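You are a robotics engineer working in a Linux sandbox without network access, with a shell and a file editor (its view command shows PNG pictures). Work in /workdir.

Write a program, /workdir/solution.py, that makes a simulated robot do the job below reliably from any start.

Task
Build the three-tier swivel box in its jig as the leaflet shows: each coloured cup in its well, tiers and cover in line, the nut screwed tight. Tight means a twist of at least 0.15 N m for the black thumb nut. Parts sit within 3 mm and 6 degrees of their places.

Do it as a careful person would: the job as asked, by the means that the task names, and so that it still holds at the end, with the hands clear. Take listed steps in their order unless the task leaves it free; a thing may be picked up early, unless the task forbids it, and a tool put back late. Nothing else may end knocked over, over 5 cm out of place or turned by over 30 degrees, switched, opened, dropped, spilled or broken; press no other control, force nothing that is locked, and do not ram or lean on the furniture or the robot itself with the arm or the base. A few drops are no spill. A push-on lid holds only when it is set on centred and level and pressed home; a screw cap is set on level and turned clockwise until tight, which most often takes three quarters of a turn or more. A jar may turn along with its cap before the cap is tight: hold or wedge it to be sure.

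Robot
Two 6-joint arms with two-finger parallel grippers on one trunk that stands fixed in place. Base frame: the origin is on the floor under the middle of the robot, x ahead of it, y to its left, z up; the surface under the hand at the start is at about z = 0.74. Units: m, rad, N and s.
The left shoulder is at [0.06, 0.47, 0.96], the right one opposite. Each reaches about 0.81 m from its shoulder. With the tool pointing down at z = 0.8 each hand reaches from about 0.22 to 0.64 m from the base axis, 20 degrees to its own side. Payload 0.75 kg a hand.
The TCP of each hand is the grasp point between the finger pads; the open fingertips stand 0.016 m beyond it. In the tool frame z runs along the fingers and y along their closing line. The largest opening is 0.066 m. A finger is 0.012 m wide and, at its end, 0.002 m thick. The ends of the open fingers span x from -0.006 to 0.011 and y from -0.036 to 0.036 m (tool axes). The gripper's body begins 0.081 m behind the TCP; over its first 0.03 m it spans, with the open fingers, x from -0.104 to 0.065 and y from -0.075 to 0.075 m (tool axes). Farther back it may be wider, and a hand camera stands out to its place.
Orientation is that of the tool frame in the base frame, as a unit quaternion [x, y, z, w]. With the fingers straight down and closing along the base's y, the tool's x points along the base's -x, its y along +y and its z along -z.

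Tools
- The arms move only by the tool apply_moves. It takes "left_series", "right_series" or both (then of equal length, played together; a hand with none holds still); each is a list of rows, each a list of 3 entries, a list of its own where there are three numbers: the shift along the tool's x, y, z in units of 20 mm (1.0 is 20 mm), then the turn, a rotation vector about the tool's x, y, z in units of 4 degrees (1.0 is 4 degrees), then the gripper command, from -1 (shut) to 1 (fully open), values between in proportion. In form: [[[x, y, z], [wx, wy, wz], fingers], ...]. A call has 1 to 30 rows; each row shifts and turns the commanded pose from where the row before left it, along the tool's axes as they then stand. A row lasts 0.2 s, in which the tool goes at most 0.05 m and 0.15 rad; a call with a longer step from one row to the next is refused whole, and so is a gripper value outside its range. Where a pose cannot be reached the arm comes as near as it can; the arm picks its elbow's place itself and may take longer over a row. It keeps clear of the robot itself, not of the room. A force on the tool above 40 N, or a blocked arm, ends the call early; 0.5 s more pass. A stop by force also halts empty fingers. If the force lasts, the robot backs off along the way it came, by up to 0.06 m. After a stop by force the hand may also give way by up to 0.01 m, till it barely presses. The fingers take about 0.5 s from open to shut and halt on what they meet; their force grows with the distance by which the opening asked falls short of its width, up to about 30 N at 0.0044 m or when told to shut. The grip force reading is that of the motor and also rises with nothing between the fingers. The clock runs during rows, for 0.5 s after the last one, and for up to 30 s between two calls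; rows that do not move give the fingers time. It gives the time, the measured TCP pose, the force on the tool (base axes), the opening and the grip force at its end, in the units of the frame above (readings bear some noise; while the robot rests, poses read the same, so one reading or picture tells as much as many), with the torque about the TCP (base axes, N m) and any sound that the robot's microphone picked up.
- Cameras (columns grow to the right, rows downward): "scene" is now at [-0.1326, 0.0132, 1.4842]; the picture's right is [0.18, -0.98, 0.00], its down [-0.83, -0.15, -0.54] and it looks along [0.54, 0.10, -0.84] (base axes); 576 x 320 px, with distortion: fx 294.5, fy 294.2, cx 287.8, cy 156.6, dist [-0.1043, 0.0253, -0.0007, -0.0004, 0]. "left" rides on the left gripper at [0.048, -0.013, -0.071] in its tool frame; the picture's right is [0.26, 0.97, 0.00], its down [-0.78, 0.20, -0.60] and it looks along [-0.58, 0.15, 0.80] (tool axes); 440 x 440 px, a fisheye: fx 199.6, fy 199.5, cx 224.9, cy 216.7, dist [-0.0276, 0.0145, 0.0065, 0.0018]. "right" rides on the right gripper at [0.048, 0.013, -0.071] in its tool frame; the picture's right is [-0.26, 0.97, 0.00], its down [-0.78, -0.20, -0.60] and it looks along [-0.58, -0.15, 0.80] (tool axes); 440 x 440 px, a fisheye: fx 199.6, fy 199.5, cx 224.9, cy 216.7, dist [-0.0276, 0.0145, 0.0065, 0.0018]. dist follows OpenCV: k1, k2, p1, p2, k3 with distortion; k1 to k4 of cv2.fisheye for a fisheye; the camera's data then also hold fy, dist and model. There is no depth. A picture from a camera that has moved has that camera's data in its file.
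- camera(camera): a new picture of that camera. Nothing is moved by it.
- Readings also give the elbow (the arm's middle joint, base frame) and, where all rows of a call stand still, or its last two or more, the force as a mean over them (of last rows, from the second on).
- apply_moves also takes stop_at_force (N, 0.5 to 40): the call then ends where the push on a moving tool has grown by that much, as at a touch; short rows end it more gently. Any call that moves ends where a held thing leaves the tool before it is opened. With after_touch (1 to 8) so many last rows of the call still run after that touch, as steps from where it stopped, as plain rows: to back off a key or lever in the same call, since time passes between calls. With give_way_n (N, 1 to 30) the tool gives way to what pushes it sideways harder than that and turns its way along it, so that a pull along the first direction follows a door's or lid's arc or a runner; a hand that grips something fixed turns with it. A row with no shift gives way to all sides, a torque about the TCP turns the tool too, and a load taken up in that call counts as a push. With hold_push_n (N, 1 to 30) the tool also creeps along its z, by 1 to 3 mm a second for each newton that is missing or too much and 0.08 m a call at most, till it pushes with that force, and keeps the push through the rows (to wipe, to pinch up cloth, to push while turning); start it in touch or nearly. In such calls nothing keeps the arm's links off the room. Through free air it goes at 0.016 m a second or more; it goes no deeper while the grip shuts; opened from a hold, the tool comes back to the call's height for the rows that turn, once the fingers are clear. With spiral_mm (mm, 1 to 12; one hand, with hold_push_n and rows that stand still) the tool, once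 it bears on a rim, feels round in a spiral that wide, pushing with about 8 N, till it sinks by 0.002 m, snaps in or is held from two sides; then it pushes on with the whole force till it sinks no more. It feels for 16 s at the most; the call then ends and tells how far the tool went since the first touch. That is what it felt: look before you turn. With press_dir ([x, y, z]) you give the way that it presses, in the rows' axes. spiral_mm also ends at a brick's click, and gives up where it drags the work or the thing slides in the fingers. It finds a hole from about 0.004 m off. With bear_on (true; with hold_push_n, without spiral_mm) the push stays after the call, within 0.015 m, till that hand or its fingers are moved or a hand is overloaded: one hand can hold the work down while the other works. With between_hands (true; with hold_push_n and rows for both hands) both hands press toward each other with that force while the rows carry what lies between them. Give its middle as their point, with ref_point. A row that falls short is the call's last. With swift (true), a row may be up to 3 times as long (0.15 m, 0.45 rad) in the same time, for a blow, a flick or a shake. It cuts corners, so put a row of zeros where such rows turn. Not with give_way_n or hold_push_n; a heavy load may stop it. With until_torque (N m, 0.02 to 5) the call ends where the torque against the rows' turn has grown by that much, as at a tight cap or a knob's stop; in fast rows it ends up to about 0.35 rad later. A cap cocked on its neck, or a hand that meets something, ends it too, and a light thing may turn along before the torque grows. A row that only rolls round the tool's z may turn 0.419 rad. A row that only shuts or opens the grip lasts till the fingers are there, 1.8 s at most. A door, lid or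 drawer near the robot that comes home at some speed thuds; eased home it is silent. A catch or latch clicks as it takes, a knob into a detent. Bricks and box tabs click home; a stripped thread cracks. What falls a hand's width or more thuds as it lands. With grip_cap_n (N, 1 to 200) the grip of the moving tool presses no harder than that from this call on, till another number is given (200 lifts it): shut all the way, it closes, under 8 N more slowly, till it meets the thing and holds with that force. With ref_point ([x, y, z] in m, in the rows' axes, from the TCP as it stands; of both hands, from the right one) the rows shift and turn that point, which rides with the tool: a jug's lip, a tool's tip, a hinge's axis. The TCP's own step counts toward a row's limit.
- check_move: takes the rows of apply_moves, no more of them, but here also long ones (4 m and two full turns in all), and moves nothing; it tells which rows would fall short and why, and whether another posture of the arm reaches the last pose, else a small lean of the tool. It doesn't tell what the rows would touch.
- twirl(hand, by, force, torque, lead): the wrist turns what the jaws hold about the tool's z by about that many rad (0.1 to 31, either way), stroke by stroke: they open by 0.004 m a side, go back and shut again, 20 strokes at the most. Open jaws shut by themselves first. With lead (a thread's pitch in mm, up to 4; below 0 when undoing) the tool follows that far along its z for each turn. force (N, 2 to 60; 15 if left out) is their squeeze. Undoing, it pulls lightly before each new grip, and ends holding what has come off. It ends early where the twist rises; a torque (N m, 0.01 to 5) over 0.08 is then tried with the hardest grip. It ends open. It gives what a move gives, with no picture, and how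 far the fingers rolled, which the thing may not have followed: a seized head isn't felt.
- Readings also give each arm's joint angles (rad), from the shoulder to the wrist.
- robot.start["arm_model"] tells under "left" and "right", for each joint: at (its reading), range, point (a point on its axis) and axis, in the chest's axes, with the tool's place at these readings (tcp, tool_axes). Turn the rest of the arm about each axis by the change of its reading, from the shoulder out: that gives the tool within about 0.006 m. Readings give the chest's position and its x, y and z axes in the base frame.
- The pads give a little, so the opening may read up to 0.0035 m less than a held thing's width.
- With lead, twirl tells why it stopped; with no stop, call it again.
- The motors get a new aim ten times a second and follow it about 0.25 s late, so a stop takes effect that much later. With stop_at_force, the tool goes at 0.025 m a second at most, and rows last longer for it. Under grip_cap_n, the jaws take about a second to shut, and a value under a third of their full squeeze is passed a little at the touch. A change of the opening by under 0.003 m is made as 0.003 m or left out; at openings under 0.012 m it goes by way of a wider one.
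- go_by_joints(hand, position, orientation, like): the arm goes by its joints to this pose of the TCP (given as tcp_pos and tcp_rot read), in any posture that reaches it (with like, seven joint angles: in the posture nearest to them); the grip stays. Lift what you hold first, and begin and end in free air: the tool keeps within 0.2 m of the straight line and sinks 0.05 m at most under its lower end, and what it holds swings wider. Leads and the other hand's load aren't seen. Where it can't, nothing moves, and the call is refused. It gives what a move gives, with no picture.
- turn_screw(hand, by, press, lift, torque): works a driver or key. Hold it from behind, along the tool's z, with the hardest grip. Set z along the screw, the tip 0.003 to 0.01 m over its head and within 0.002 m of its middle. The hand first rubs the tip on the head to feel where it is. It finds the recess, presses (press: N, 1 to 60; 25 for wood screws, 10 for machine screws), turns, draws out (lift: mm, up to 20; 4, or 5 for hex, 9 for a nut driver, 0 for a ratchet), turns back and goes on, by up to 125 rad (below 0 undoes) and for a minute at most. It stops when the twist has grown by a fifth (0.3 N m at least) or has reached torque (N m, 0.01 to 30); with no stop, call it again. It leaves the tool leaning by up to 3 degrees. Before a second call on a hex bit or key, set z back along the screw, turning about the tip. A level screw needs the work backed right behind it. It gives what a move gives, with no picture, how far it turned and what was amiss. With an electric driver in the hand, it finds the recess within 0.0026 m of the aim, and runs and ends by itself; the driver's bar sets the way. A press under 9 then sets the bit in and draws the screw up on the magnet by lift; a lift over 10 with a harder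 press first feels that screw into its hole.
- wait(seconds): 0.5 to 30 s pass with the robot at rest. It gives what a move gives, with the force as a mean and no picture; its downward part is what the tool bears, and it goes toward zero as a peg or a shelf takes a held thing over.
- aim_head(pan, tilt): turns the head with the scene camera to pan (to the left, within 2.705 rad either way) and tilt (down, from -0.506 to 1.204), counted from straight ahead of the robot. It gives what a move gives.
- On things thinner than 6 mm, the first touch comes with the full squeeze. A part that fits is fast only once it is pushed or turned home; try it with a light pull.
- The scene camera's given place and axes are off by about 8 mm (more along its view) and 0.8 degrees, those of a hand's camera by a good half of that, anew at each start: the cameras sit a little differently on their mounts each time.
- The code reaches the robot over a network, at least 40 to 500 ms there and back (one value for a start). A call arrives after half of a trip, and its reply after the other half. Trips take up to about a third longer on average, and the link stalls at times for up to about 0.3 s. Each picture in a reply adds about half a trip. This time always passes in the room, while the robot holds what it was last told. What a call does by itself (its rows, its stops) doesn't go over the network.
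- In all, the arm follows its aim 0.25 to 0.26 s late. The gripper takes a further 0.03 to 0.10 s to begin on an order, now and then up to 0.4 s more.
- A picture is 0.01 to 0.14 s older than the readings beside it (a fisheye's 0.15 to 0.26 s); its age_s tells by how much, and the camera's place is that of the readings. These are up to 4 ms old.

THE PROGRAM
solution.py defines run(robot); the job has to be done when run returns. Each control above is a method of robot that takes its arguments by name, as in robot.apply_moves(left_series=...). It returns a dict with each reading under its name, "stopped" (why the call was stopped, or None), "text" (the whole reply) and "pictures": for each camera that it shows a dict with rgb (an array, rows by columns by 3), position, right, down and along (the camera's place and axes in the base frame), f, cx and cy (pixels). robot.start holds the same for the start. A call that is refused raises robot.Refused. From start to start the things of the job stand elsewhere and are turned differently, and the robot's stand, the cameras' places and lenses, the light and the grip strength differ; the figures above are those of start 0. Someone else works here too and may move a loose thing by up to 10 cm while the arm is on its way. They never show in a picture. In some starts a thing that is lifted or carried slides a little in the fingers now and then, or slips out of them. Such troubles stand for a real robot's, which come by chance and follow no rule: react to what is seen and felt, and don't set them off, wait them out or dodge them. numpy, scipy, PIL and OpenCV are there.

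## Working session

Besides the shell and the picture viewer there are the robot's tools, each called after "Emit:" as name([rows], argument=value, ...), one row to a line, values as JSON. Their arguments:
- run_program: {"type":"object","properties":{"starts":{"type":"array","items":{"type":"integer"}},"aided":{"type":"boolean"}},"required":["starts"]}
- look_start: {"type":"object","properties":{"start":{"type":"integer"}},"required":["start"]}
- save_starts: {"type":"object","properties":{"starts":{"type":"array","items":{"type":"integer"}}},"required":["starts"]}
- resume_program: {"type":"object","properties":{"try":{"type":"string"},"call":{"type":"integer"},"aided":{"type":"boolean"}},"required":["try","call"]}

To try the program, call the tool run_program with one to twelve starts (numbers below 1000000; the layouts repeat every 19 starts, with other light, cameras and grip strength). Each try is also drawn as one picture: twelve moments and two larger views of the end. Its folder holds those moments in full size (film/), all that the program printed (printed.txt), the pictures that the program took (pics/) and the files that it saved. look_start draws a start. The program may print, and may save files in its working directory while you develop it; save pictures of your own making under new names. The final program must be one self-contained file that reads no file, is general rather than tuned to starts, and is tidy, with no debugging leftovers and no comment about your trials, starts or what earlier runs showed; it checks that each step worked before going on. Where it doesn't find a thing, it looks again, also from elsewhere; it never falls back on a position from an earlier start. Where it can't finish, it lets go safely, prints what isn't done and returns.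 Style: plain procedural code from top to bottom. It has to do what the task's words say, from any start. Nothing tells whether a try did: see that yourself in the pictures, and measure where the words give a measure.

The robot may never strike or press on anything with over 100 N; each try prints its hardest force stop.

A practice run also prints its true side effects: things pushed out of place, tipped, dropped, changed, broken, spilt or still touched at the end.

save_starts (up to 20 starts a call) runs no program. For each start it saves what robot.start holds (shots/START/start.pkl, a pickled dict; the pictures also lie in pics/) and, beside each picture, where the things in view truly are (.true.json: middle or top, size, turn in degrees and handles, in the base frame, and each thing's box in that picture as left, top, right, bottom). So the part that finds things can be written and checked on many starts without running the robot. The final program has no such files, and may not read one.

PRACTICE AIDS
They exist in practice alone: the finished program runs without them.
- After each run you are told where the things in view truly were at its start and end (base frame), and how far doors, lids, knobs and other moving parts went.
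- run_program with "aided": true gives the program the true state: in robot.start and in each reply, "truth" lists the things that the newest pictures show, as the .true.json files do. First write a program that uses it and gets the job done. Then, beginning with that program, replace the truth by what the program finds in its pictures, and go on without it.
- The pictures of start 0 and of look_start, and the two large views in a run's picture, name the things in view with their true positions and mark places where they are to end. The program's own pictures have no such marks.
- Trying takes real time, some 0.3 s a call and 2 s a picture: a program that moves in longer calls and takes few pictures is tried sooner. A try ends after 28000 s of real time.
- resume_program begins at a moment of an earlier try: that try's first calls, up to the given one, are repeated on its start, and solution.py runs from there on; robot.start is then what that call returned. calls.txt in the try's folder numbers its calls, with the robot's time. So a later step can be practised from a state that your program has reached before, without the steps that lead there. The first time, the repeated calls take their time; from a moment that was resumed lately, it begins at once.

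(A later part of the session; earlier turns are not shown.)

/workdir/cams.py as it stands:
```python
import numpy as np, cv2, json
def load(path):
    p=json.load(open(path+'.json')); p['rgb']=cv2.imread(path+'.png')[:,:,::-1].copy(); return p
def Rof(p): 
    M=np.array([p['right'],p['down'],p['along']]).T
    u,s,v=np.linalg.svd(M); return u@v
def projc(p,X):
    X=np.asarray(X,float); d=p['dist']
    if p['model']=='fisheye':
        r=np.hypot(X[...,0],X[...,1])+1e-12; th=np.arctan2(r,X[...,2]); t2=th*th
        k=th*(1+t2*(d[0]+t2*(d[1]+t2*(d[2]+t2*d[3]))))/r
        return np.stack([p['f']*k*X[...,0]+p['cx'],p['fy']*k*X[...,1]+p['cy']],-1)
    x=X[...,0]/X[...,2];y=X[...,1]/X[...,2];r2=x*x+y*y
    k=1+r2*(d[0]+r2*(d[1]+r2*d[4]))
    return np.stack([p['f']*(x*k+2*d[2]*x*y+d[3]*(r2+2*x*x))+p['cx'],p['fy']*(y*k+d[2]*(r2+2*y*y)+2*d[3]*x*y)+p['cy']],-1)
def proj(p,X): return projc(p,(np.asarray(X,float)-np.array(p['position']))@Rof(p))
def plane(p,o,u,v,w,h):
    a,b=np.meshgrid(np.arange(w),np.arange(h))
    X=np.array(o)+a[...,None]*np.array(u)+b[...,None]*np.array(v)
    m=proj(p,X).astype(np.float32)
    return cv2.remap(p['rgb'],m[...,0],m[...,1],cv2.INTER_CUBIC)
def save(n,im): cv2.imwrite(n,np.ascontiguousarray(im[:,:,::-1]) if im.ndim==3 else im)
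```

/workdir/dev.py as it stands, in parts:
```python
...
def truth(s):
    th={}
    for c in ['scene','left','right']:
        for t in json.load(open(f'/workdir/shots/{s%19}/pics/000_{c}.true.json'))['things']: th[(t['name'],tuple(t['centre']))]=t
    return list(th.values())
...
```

View /workdir/start0/pics/000_scene.png

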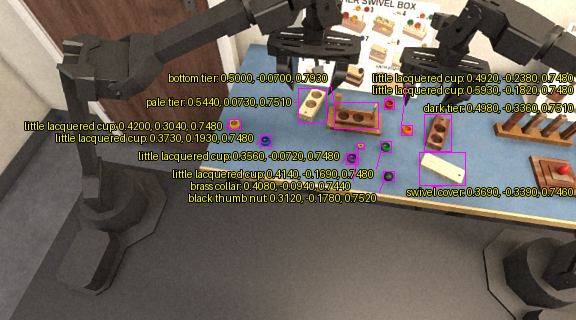

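```bash
cd /workdir; cat errfit2.py; echo -----; cat ba.py | head -60; python3 -c "
import pickle,json
d=json.load(open('shots/0/pics/000_scene.true.json'))
for t in d['things']: print(t)
print({k:v for k,v in d.items() if k!='things'})
"; ls runs; ls runs/007_start0
```

```text
from dev import *
from scipy.optimize import least_squares
V=pickle.load(open('err.pkl','rb'))
def grav(h,q):
    up=np.sin(q[1]+np.arctan2(.06,.3)); fore=np.sin(q[1]+q[2]); p,R,J=fk(h,q,True)
    tip=-np.cross(J[3:].T,R[:,2])[:,2]
    return up,fore,tip
def model(h,q,x,dq):
    up,fore,tip=grav(h,q)
    d=x[:6]+np.array([0,x[6]*up+x[7]*fore+x[20]*tip[1],x[8]*fore+x[9]*tip[2],x[10]*tip[3],x[10]*tip[4],0])+x[21:27]*np.sign(dq)+x[27:33]*np.sin(q)+x[33:39]*np.cos(q)
    return nudge(np.r_[x[11:14],0,0,0])@frame(*fk(h,q+d))@nudge(x[14:20])
sets={'off':list(range(6)),'off+mount':list(range(6))+list(range(14,20)),'+grav':list(range(11))+list(range(14,21)),'off+mount+base':list(range(6))+list(range(11,20)),'+grav+base':list(range(21)),'+lash':list(range(27)),'+sin':list(range(21))+list(range(27,39))}
sg=np.r_[[.04]*6,[.02]*5,[.003]*3,[.001]*3,[.005]*3,.02,[.01]*6,[.01]*12]
for s in (0,1,7,11):
    h='right'; W=[p for p in V if p['s']==s and p['hand']==h and p['id'][0]<'007']
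    P=pics(f'006_start{s}')
    for p in W: p['dq']=p['q']-joints(P[p['id'][1]-1]['read'],h)
    W+=[dict(p,dq=np.zeros(6)) for p in V if p['s']==s and p['hand']==h and p['id'][0]>'007']
    for name,idx in sets.items():
        def full(y): x=np.zeros(39); x[idx]=y; return x
        res=lambda y:np.array([gap(model(h,p['q'],full(y),p['dq']),p['T']) for p in W])
        so=least_squares(lambda y:np.r_[(res(y)/([.0005]*3+[.002]*3)).ravel(),y/sg[idx]],np.zeros(len(idx)),loss='soft_l1')
        print(s,len(W),name.ljust(15),(np.sqrt((res(so.x)**2).mean(0))*([1e3]*3+[57.3]*3)).round(2),(full(so.x)[6:27]*1000).round(1) if name in('+grav+base',) else (full(so.x)[21:27]*1000).round(1) if name=='+lash' else '')
-----
from dev import *
from geo import *
from ba_f import dgeo
import sys
MO=pickle.load(open('mounts.pkl','rb'))
G=dict(G0); G.update(sz=80,hz=12,lr=9,li=3.6,lz=8,nr=13.5,nz=23.5,n1=17,nb=12.5,nc=7.5,wr2=18,hr2=3.5,tz2=23)
def collar(g): return shape([ring(0,0,g['lz'],g['li'])],[],[lathe(0,0,[(g['lr']-.6,0),(g['lr'],.6),(g['lr'],g['lz']-.6),(g['lr']-.6,g['lz'])])])
def nut(g):
    top=[(g['nr']*np.cos(a),g['n1']+(g['nz']-g['n1'])*np.sin(a)) for a in np.linspace(0,1.4,6)]
    return shape([],[],[lathe(0,0,[(g['nb'],0)]+top)])
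MK={'bottom tier':(jig,'bx by0 by1 bz tz w1 w2 wr px pr sx0 sx1 sy0 sy1 sz tx ty scx sc1 sc2 scr scz ptop'),'little lacquered cup':(cup,'cr cro cri cz crb czm'),'brass collar':(collar,'lr li lz'),'black thumb nut':(nut,'nr nz n1 nb'),
 'dark tier':(lambda g:tier(dict(g,tx=62,ty=25,wr=g['wr2'],hr=g['hr2']),g['tz2']),'wr2 hr2 tz2 w1 w2 px'),'pale tier':(lambda g:tier(dict(g,tx=62,ty=25,wr=g['wr2'],hr=g['hr2']),g['tz2']),'wr2 hr2 tz2 w1 w2 px'),'swivel cover':(lambda g:tier(dict(g,tx=62,ty=25,hr=g['hr2']),g['hz'],False),'hz hr2 px')}
keys=sorted({k for v in MK.values() for k in v[1].split()}); GI=dict(G)
views=[]; objs={}
for run in ['006_start0','006_start1','006_start7','006_start11','007_start0','007_start7']:
    s=int(run.split('start')[1]); P=pics(run); T=[t for t in truth(s) if t['name'] in MK]
    X=pickle.load(open(f'runs/{run}/rough.pkl','rb')) if run<'007' else [None]*len(P)
    for i,t in enumerate(T): objs.setdefault((s,i),[t['name'],place(t),place(t)])
    for k,(p,x) in enumerate(zip(P,X)):
        p['s']=s; p['id']=(run,k); p['blocks']=hand_blocks(MO[s,p['hand']],p['read'][p['hand']+'_gripper_width']); p['C0']=camframe(p)
        if x and x[1]>=5: p['C']=camframe(fixed(p,x[2]))
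        else:
            Jg=[o[1] for kk,o in objs.items() if kk[0]==s and o[0]=='bottom tier'][0]
            near=min([o for kk,o in objs.items() if kk[0]==s],key=lambda o:np.linalg.norm(o[1][:3,3]-p['C0'][:3,3])-0.15*(o[0]=='bottom tier'))
            Ti=inv(p['C0'])@near[1]; A=np.zeros((6,6)); R=Ti[:3,:3].T; A[:3,:3]=A[3:,3:]=R; A[:3,3:]=np.cross(np.eye(3),inv(Ti)[:3,3])@R
            f=search(p,MK[near[0]][0](G),Ti,A@np.diag([.006]*3+[.025]*3)**2@A.T,p['blocks'],tries=6,count=8000)
            if not f or f['score']<0.65: continue
            p['C']=near[1]@inv(f['T'])
        views.append(p)
ok_=list(objs); n=len(keys)+3*len(ok_); print(len(views))
for it in range(5):
    A=np.zeros((n,n)); b=np.zeros(n); SH={k:v[0](G) for k,v in MK.items()}; cache={}
    def mkc(name):
        def f(g):
            kk=(name,tuple(g.values()))
            if kk not in cache: cache[kk]=MK[name][0](g)
            return cache[kk]
        return f
    for i,k in enumerate(keys): A[i,i]=1/2.**2; b[i]=(GI[k]-G[k])/4
    for i,k in enumerate(ok_):
        sg=np.array([.0003,.0003,.005])*(0.1 if objs[k][0]=='bottom tier' else 1); j=len(keys)+3*i; A[j:j+3,j:j+3]=np.diag(1/sg**2); b[j:j+3]=-gap(objs[k][1],objs[k][2])[[0,1,5]]/sg**2
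    rs=[]
    for p in views:
        H=np.zeros((6+n,6+n)); r=np.zeros(6+n); sg=np.array([.01]*3+[.05]*3); H[:6,:6]=np.diag(1/sg**2); r[:6]=-gap(p['C0'],p['C'])/sg**2; p['fits']=[]
        mine=[(i,k) for i,k in enumerate(ok_) if k[0]==p['s']]
        for i,k in mine:
            name,_,O=objs[k]; T=inv(p['C'])@O
            if np.linalg.norm(T[:3,3])>0.42: continue
            bl=p['blocks']+[(inv(p['C'])@objs[kk][2],sd) for _,kk in mine if kk!=k for sd in SH[objs[kk][0]]['solids']]
            f=fit(p,SH[name],T,np.diag([.002 if it<2 else 0.0003]*3+[.01 if it<2 else .002]*3)**2,bl,(4,2) if it<2 else (2,))
            if not f or f['score']<0.5 or f['n']<20: continue
            p['fits'].append(f); J=np.zeros((f['n'],6+n)); X=at(T,f['E'][:,:3]); uv=project(p,X)
            J[:,:6]=np.stack([((project(p,at(nudge(-e*1e-5),X))-uv)*f['nrm']).sum(1)/1e-5 for e in np.eye(6)],1)
            ks=MK[name][1].split()
            if it>0: J[:,[6+keys.index(q) for q in ks]]=dgeo(p,f,mkc(name),G,ks,f['T'])
            J[:,6+len(keys)+3*i:9+len(keys)+3*i]=f['J'][:,[0,1,5]]
            res=f['res']+f['J']@gap(T,f['T']); w=f['w']/2; H+=J.T@(J*w[:,None]); r+=J.T@(w*res); rs.append(res[f['w']>.5])
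        K=np.linalg.inv(H[:6,:6]); A+=H[6:,6:]-H[6:,:6]@K@H[:6,6:]; b+=r[6:]-H[6:,:6]@K@r[:6]; p['upd']=(K@r[:6],K@H[:6,6:]); p['cov']=K
    dx=np.linalg.solve(A,b)
    for k,v in zip(keys,dx): G[k]+=v
{'name': 'pale tier', 'centre': [0.544, 0.073, 0.751], 'size': [0.124, 0.05, 0.023], 'yaw': 164.0, 'tilt': 0, 'foot_top_z': [0.74, 0.763], 'box': [298, 88, 326, 122]}
{'name': 'dark tier', 'centre': [0.498, -0.336, 0.751], 'size': [0.124, 0.05, 0.023], 'yaw': -18.0, 'tilt': 0, 'foot_top_z': [0.74, 0.763], 'box': [424, 114, 451, 151]}
{'name': 'swivel cover', 'centre': [0.369, -0.339, 0.746], 'size': [0.124, 0.05, 0.012], 'yaw': -113.0, 'tilt': 0, 'foot_top_z': [0.74, 0.752], 'box': [419, 152, 465, 185]}
{'name': 'little lacquered cup', 'centre': [0.593, -0.182, 0.748], 'size': [0.033, 0.033, 0.017], 'yaw': -72.0, 'tilt': 0, 'foot_top_z': [0.74, 0.757], 'box': [384, 99, 394, 109]}
{'name': 'little lacquered cup', 'centre': [0.42, 0.304, 0.748], 'size': [0.033, 0.033, 0.017], 'yaw': -126.0, 'tilt': 0, 'foot_top_z': [0.74, 0.757], 'box': [229, 119, 240, 129]}
{'name': 'little lacquered cup', 'centre': [0.414, -0.169, 0.748], 'size': [0.033, 0.033, 0.017], 'yaw': -60.0, 'tilt': 0, 'foot_top_z': [0.74, 0.757], 'box': [380, 141, 391, 152]}
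{'name': 'little lacquered cup', 'centre': [0.492, -0.238, 0.748], 'size': [0.033, 0.033, 0.017], 'yaw': -30.0, 'tilt': 0, 'foot_top_z': [0.74, 0.757], 'box': [401, 125, 412, 135]}
{'name': 'little lacquered cup', 'centre': [0.373, 0.193, 0.748], 'size': [0.033, 0.033, 0.017], 'yaw': 122.0, 'tilt': 0, 'foot_top_z': [0.74, 0.757], 'box': [260, 135, 271, 146]}
{'name': 'little lacquered cup', 'centre': [0.356, -0.072, 0.748], 'size': [0.033, 0.033, 0.017], 'yaw': 14.0, 'tilt': 0, 'foot_top_z': [0.74, 0.757], 'box': [346, 153, 358, 164]}
{'name': 'brass collar', 'centre': [0.408, -0.094, 0.744], 'size': [0.018, 0.018, 0.008], 'yaw': -38.0, 'tilt': 0, 'foot_top_z': [0.74, 0.748], 'box': [357, 143, 364, 149]}
{'name': 'black thumb nut', 'centre': [0.312, -0.178, 0.752], 'size': [0.027, 0.027, 0.024], 'yaw': 66.0, 'tilt': 0, 'foot_top_z': [0.74, 0.763], 'box': [383, 171, 394, 181]}
{'name': 'bottom tier', 'centre': [0.5, -0.07, 0.793], 'size': [0.124, 0.05, 0.098], 'yaw': -90.0, 'tilt': 0, 'foot_top_z': [0.744, 0.842], 'box': [334, 102, 378, 128]}
{'time_s': 0.0}
002_start1
003_start0
004_start0
004_start1
005_start1
006_start0
006_start1
006_start11
006_start7
007_start0
007_start7
calls.txt
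film
film.png
log.pkl
pics
printed.txt
solution.py
```

```bash
cd /workdir; df -h . | tail -1; du -sh runs; ls runs/007_start0/pics | head -8; head -8 runs/007_start0/calls.txt | cut -c1-200; python3 -c "
import pickle,json,numpy as np
L=pickle.load(open('runs/007_start0/log.pkl','rb'))
r=[x for x in L if x.get('kind')=='cam'][0]
p=r['pictures']['right']; print({k:v for k,v in p.items() if k!='rgb'}); print(r['taken']); print(r['text'])
print(r['read']['text'])
d=pickle.load(open('shots/0/start.pkl','rb')); print(d.keys()); print([ (j['range']) for j in d['arm_model']['right']['joints']] if 'joints' in d['arm_model']['right'] else d['arm_model']['right'])
G=pickle.load(open('ba.pkl','rb')); print(type(G), {k:round(float(v),2) for k,v in (G[0] if isinstance(G,tuple) else G).items()})
"; python3 -c "
from dev import *
names={}
for s in range(19):
    T=truth(s); J=np.array([t['centre'] for t in T if t['name']=='bottom tier'][0])
    for t in T:
        names.setdefault(t['name'],[]).append((np.array(t['centre'])-J*[1,1,0]).round(2).tolist()+t['size']+[t['yaw']])
for n,v in names.items():
    v=np.array(v); print(n,len(v),v.min(0),v.max(0))
"
```

```text
/dev/vda        252G  1.9G   80G   3% /
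266M	runs
000_left.json
000_left.png
000_right.json
000_right.png
000_scene.json
000_scene.png
008_right.json
008_right.png
1 2.4 s apply_moves
2 5.5 s apply_moves
3 7.4 s apply_moves
4 11.3 s apply_moves
5 13.4 s apply_moves
6 13.6 s camera
7 15.0 s apply_moves
8 16.5 s apply_moves
{'position': array([ 0.4846, -0.1336,  0.9133]), 'right': array([-0.968 ,  0.2508, -0.0079]), 'down': array([0.1946, 0.7704, 0.6071]), 'along': array([ 0.1583,  0.5862, -0.7946]), 'f': 199.6, 'cx': 224.9, 'cy': 216.7, 'fy': 199.5, 'dist': array([-0.0276,  0.0145,  0.0065,  0.0018]), 'model': 'fisheye', 'age_s': 0.22}

taken
t: 13.4
left_tcp_pos: [0.2476, 0.4218, 1.0541]
left_tcp_rot: [-0.001, 1.0, -0.012, 0.008]
left_wrist_force: [7.5, -1.1, 2.7]
left_mean force: [7.34, -2.59, 2.63]
left_ft_torque: [0.06, -0.2, 0.01]
left_gripper_width: 0.066
left_grip_force: 0.1
left_joint angles: [0.23, -0.565, 0.0, 2.107, 0.021, 1.58, 0.232]
left_elbow: [-0.0481, 0.4949, 1.245]
right_tcp_pos: [0.4986, -0.0844, 0.843]
right_tcp_rot: [0.708, -0.706, 0.001, -0.008]
right_wrist_force: [-21.7, -19.1, -0.7]
right_mean force: [-14.96, -13.43, 0.62]
right_ft_torque: [0.2, -0.27, -0.03]
right_gripper_width: 0.066
right_grip_force: 0.0
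right_joint angles: [0.721, 0.984, 0.0, 0.698, 0.0, 1.443, -0.853]
right_elbow: [0.272, -0.283, 1.0762]
right joints allow a turn about the tool's z of: [3.84, -2.094]
chest position: [0.0001, 0.0002, 0.9599]
chest axes: [[1.0, 0.0, 0.0], [0.0, 1.0, 0.0], [0.0, 0.0, 1.0]]
head pan, tilt: [0.176, 0.997]
dict_keys(['stopped', 'text', 't', 'left_tcp_pos', 'left_tcp_rot', 'left_wrist_force', 'left_ft_torque', 'left_gripper_width', 'left_grip_force', 'left_joint angles', 'left_elbow', 'right_tcp_pos', 'right_tcp_rot', 'right_wrist_force', 'right_ft_torque', 'right_gripper_width', 'right_grip_force', 'right_joint angles', 'right_elbow', 'chest position', 'chest axes', 'head pan, tilt', 'pictures', 'arm_model'])
{'at': [0.87092, 0.09564, 0.0, 1.45526, 0.00227, 1.59994, 0.8683], 'range': [[-3.05433, 3.05433], [-1.81514, 1.22173], [0.0, 0.0], [0.03491, 3.10669], [-3.05433, 3.05433], [-1.8326, 2.19911], [-3.05433, 3.05433]], 'point': [[0.06, -0.47, -0.0481], [0.06, -0.47, 0.0], [0.06, -0.47, 0.0], [0.1166, -0.4027, 0.2929], [0.2454, -0.2498, 0.2969], [0.3098, -0.1733, 0.2989], [0.309, -0.1739, 0.1942]], 'axis': [[0.0, 0.0, 1.0], [-0.765, 0.6441, 0.0], [0.0, 0.0, 0.0], [-0.765, 0.6441, 0.0], [0.644, 0.7648, 0.0199], [-0.765, 0.644, 0.0022], [-0.0076, -0.0056, -1.0]], 'slides': [False, False, False, False, False, False, False], 'tcp': [0.3084, -0.1744, 0.0992], 'tool_axes': [[-1.0, -0.0019, 0.0069], [-0.0019, 1.0, -0.0056], [-0.0069, -0.0056, -1.0]]}
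pale tier 19 [  -0.13    -0.02     0.75     0.124    0.05     0.023 -176.   ] [  0.13    0.36    0.75    0.124   0.05    0.023 164.   ]
dark tier 19 [  -0.14    -0.3      0.75     0.124    0.05     0.023 -162.   ] [  0.15    0.07    0.75    0.124   0.05    0.023 152.   ]
swivel cover 19 [  -0.19    -0.37     0.75     0.124    0.05     0.012 -153.   ] [  0.04   -0.08    0.75    0.124   0.05    0.012 171.   ]
little lacquered cup 114 [  -0.21    -0.17     0.75     0.033    0.033    0.017 -175.   ] [  0.17    0.37    0.75    0.033   0.033   0.017 176.   ]
brass collar 14 [  -0.21    -0.27     0.74     0.018    0.018    0.008 -167.   ] [  0.08    0.14    0.74    0.018   0.018   0.008 171.   ]
black thumb nut 19 [  -0.19    -0.35     0.75     0.027    0.027    0.024 -179.   ] [  0.14    0.16    0.75    0.027   0.027   0.024 179.   ]
bottom tier 19 [  0.      0.      0.79    0.124   0.05    0.098 -90.   ] [  0.      0.      0.79    0.124   0.05    0.098 -90.   ]
leaflet 9 [  0.21   -0.06    0.87    0.42    0.193   0.265 -98.   ] [  0.25    0.08    0.87    0.42    0.193   0.265 -88.   ]
grooved post 5 [  0.05   -0.56    0.8     0.02    0.02    0.102 -90.   ] [ 0.05  -0.49   0.8    0.02   0.02   0.102  0.   ]Traceback (most recent call last):
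  File "<string>", line 8, in <module>
    G=pickle.load(open('ba.pkl','rb')); print(type(G), {k:round(float(v),2) for k,v in (G[0] if isinstance(G,tuple) else G).items()})
                                                                                       ^^^^^^^^^^^^^^^^^^^^^^^^^^^^^^^^^^^^^^^^^^
AttributeError: 'list' object has no attribute 'items'
```

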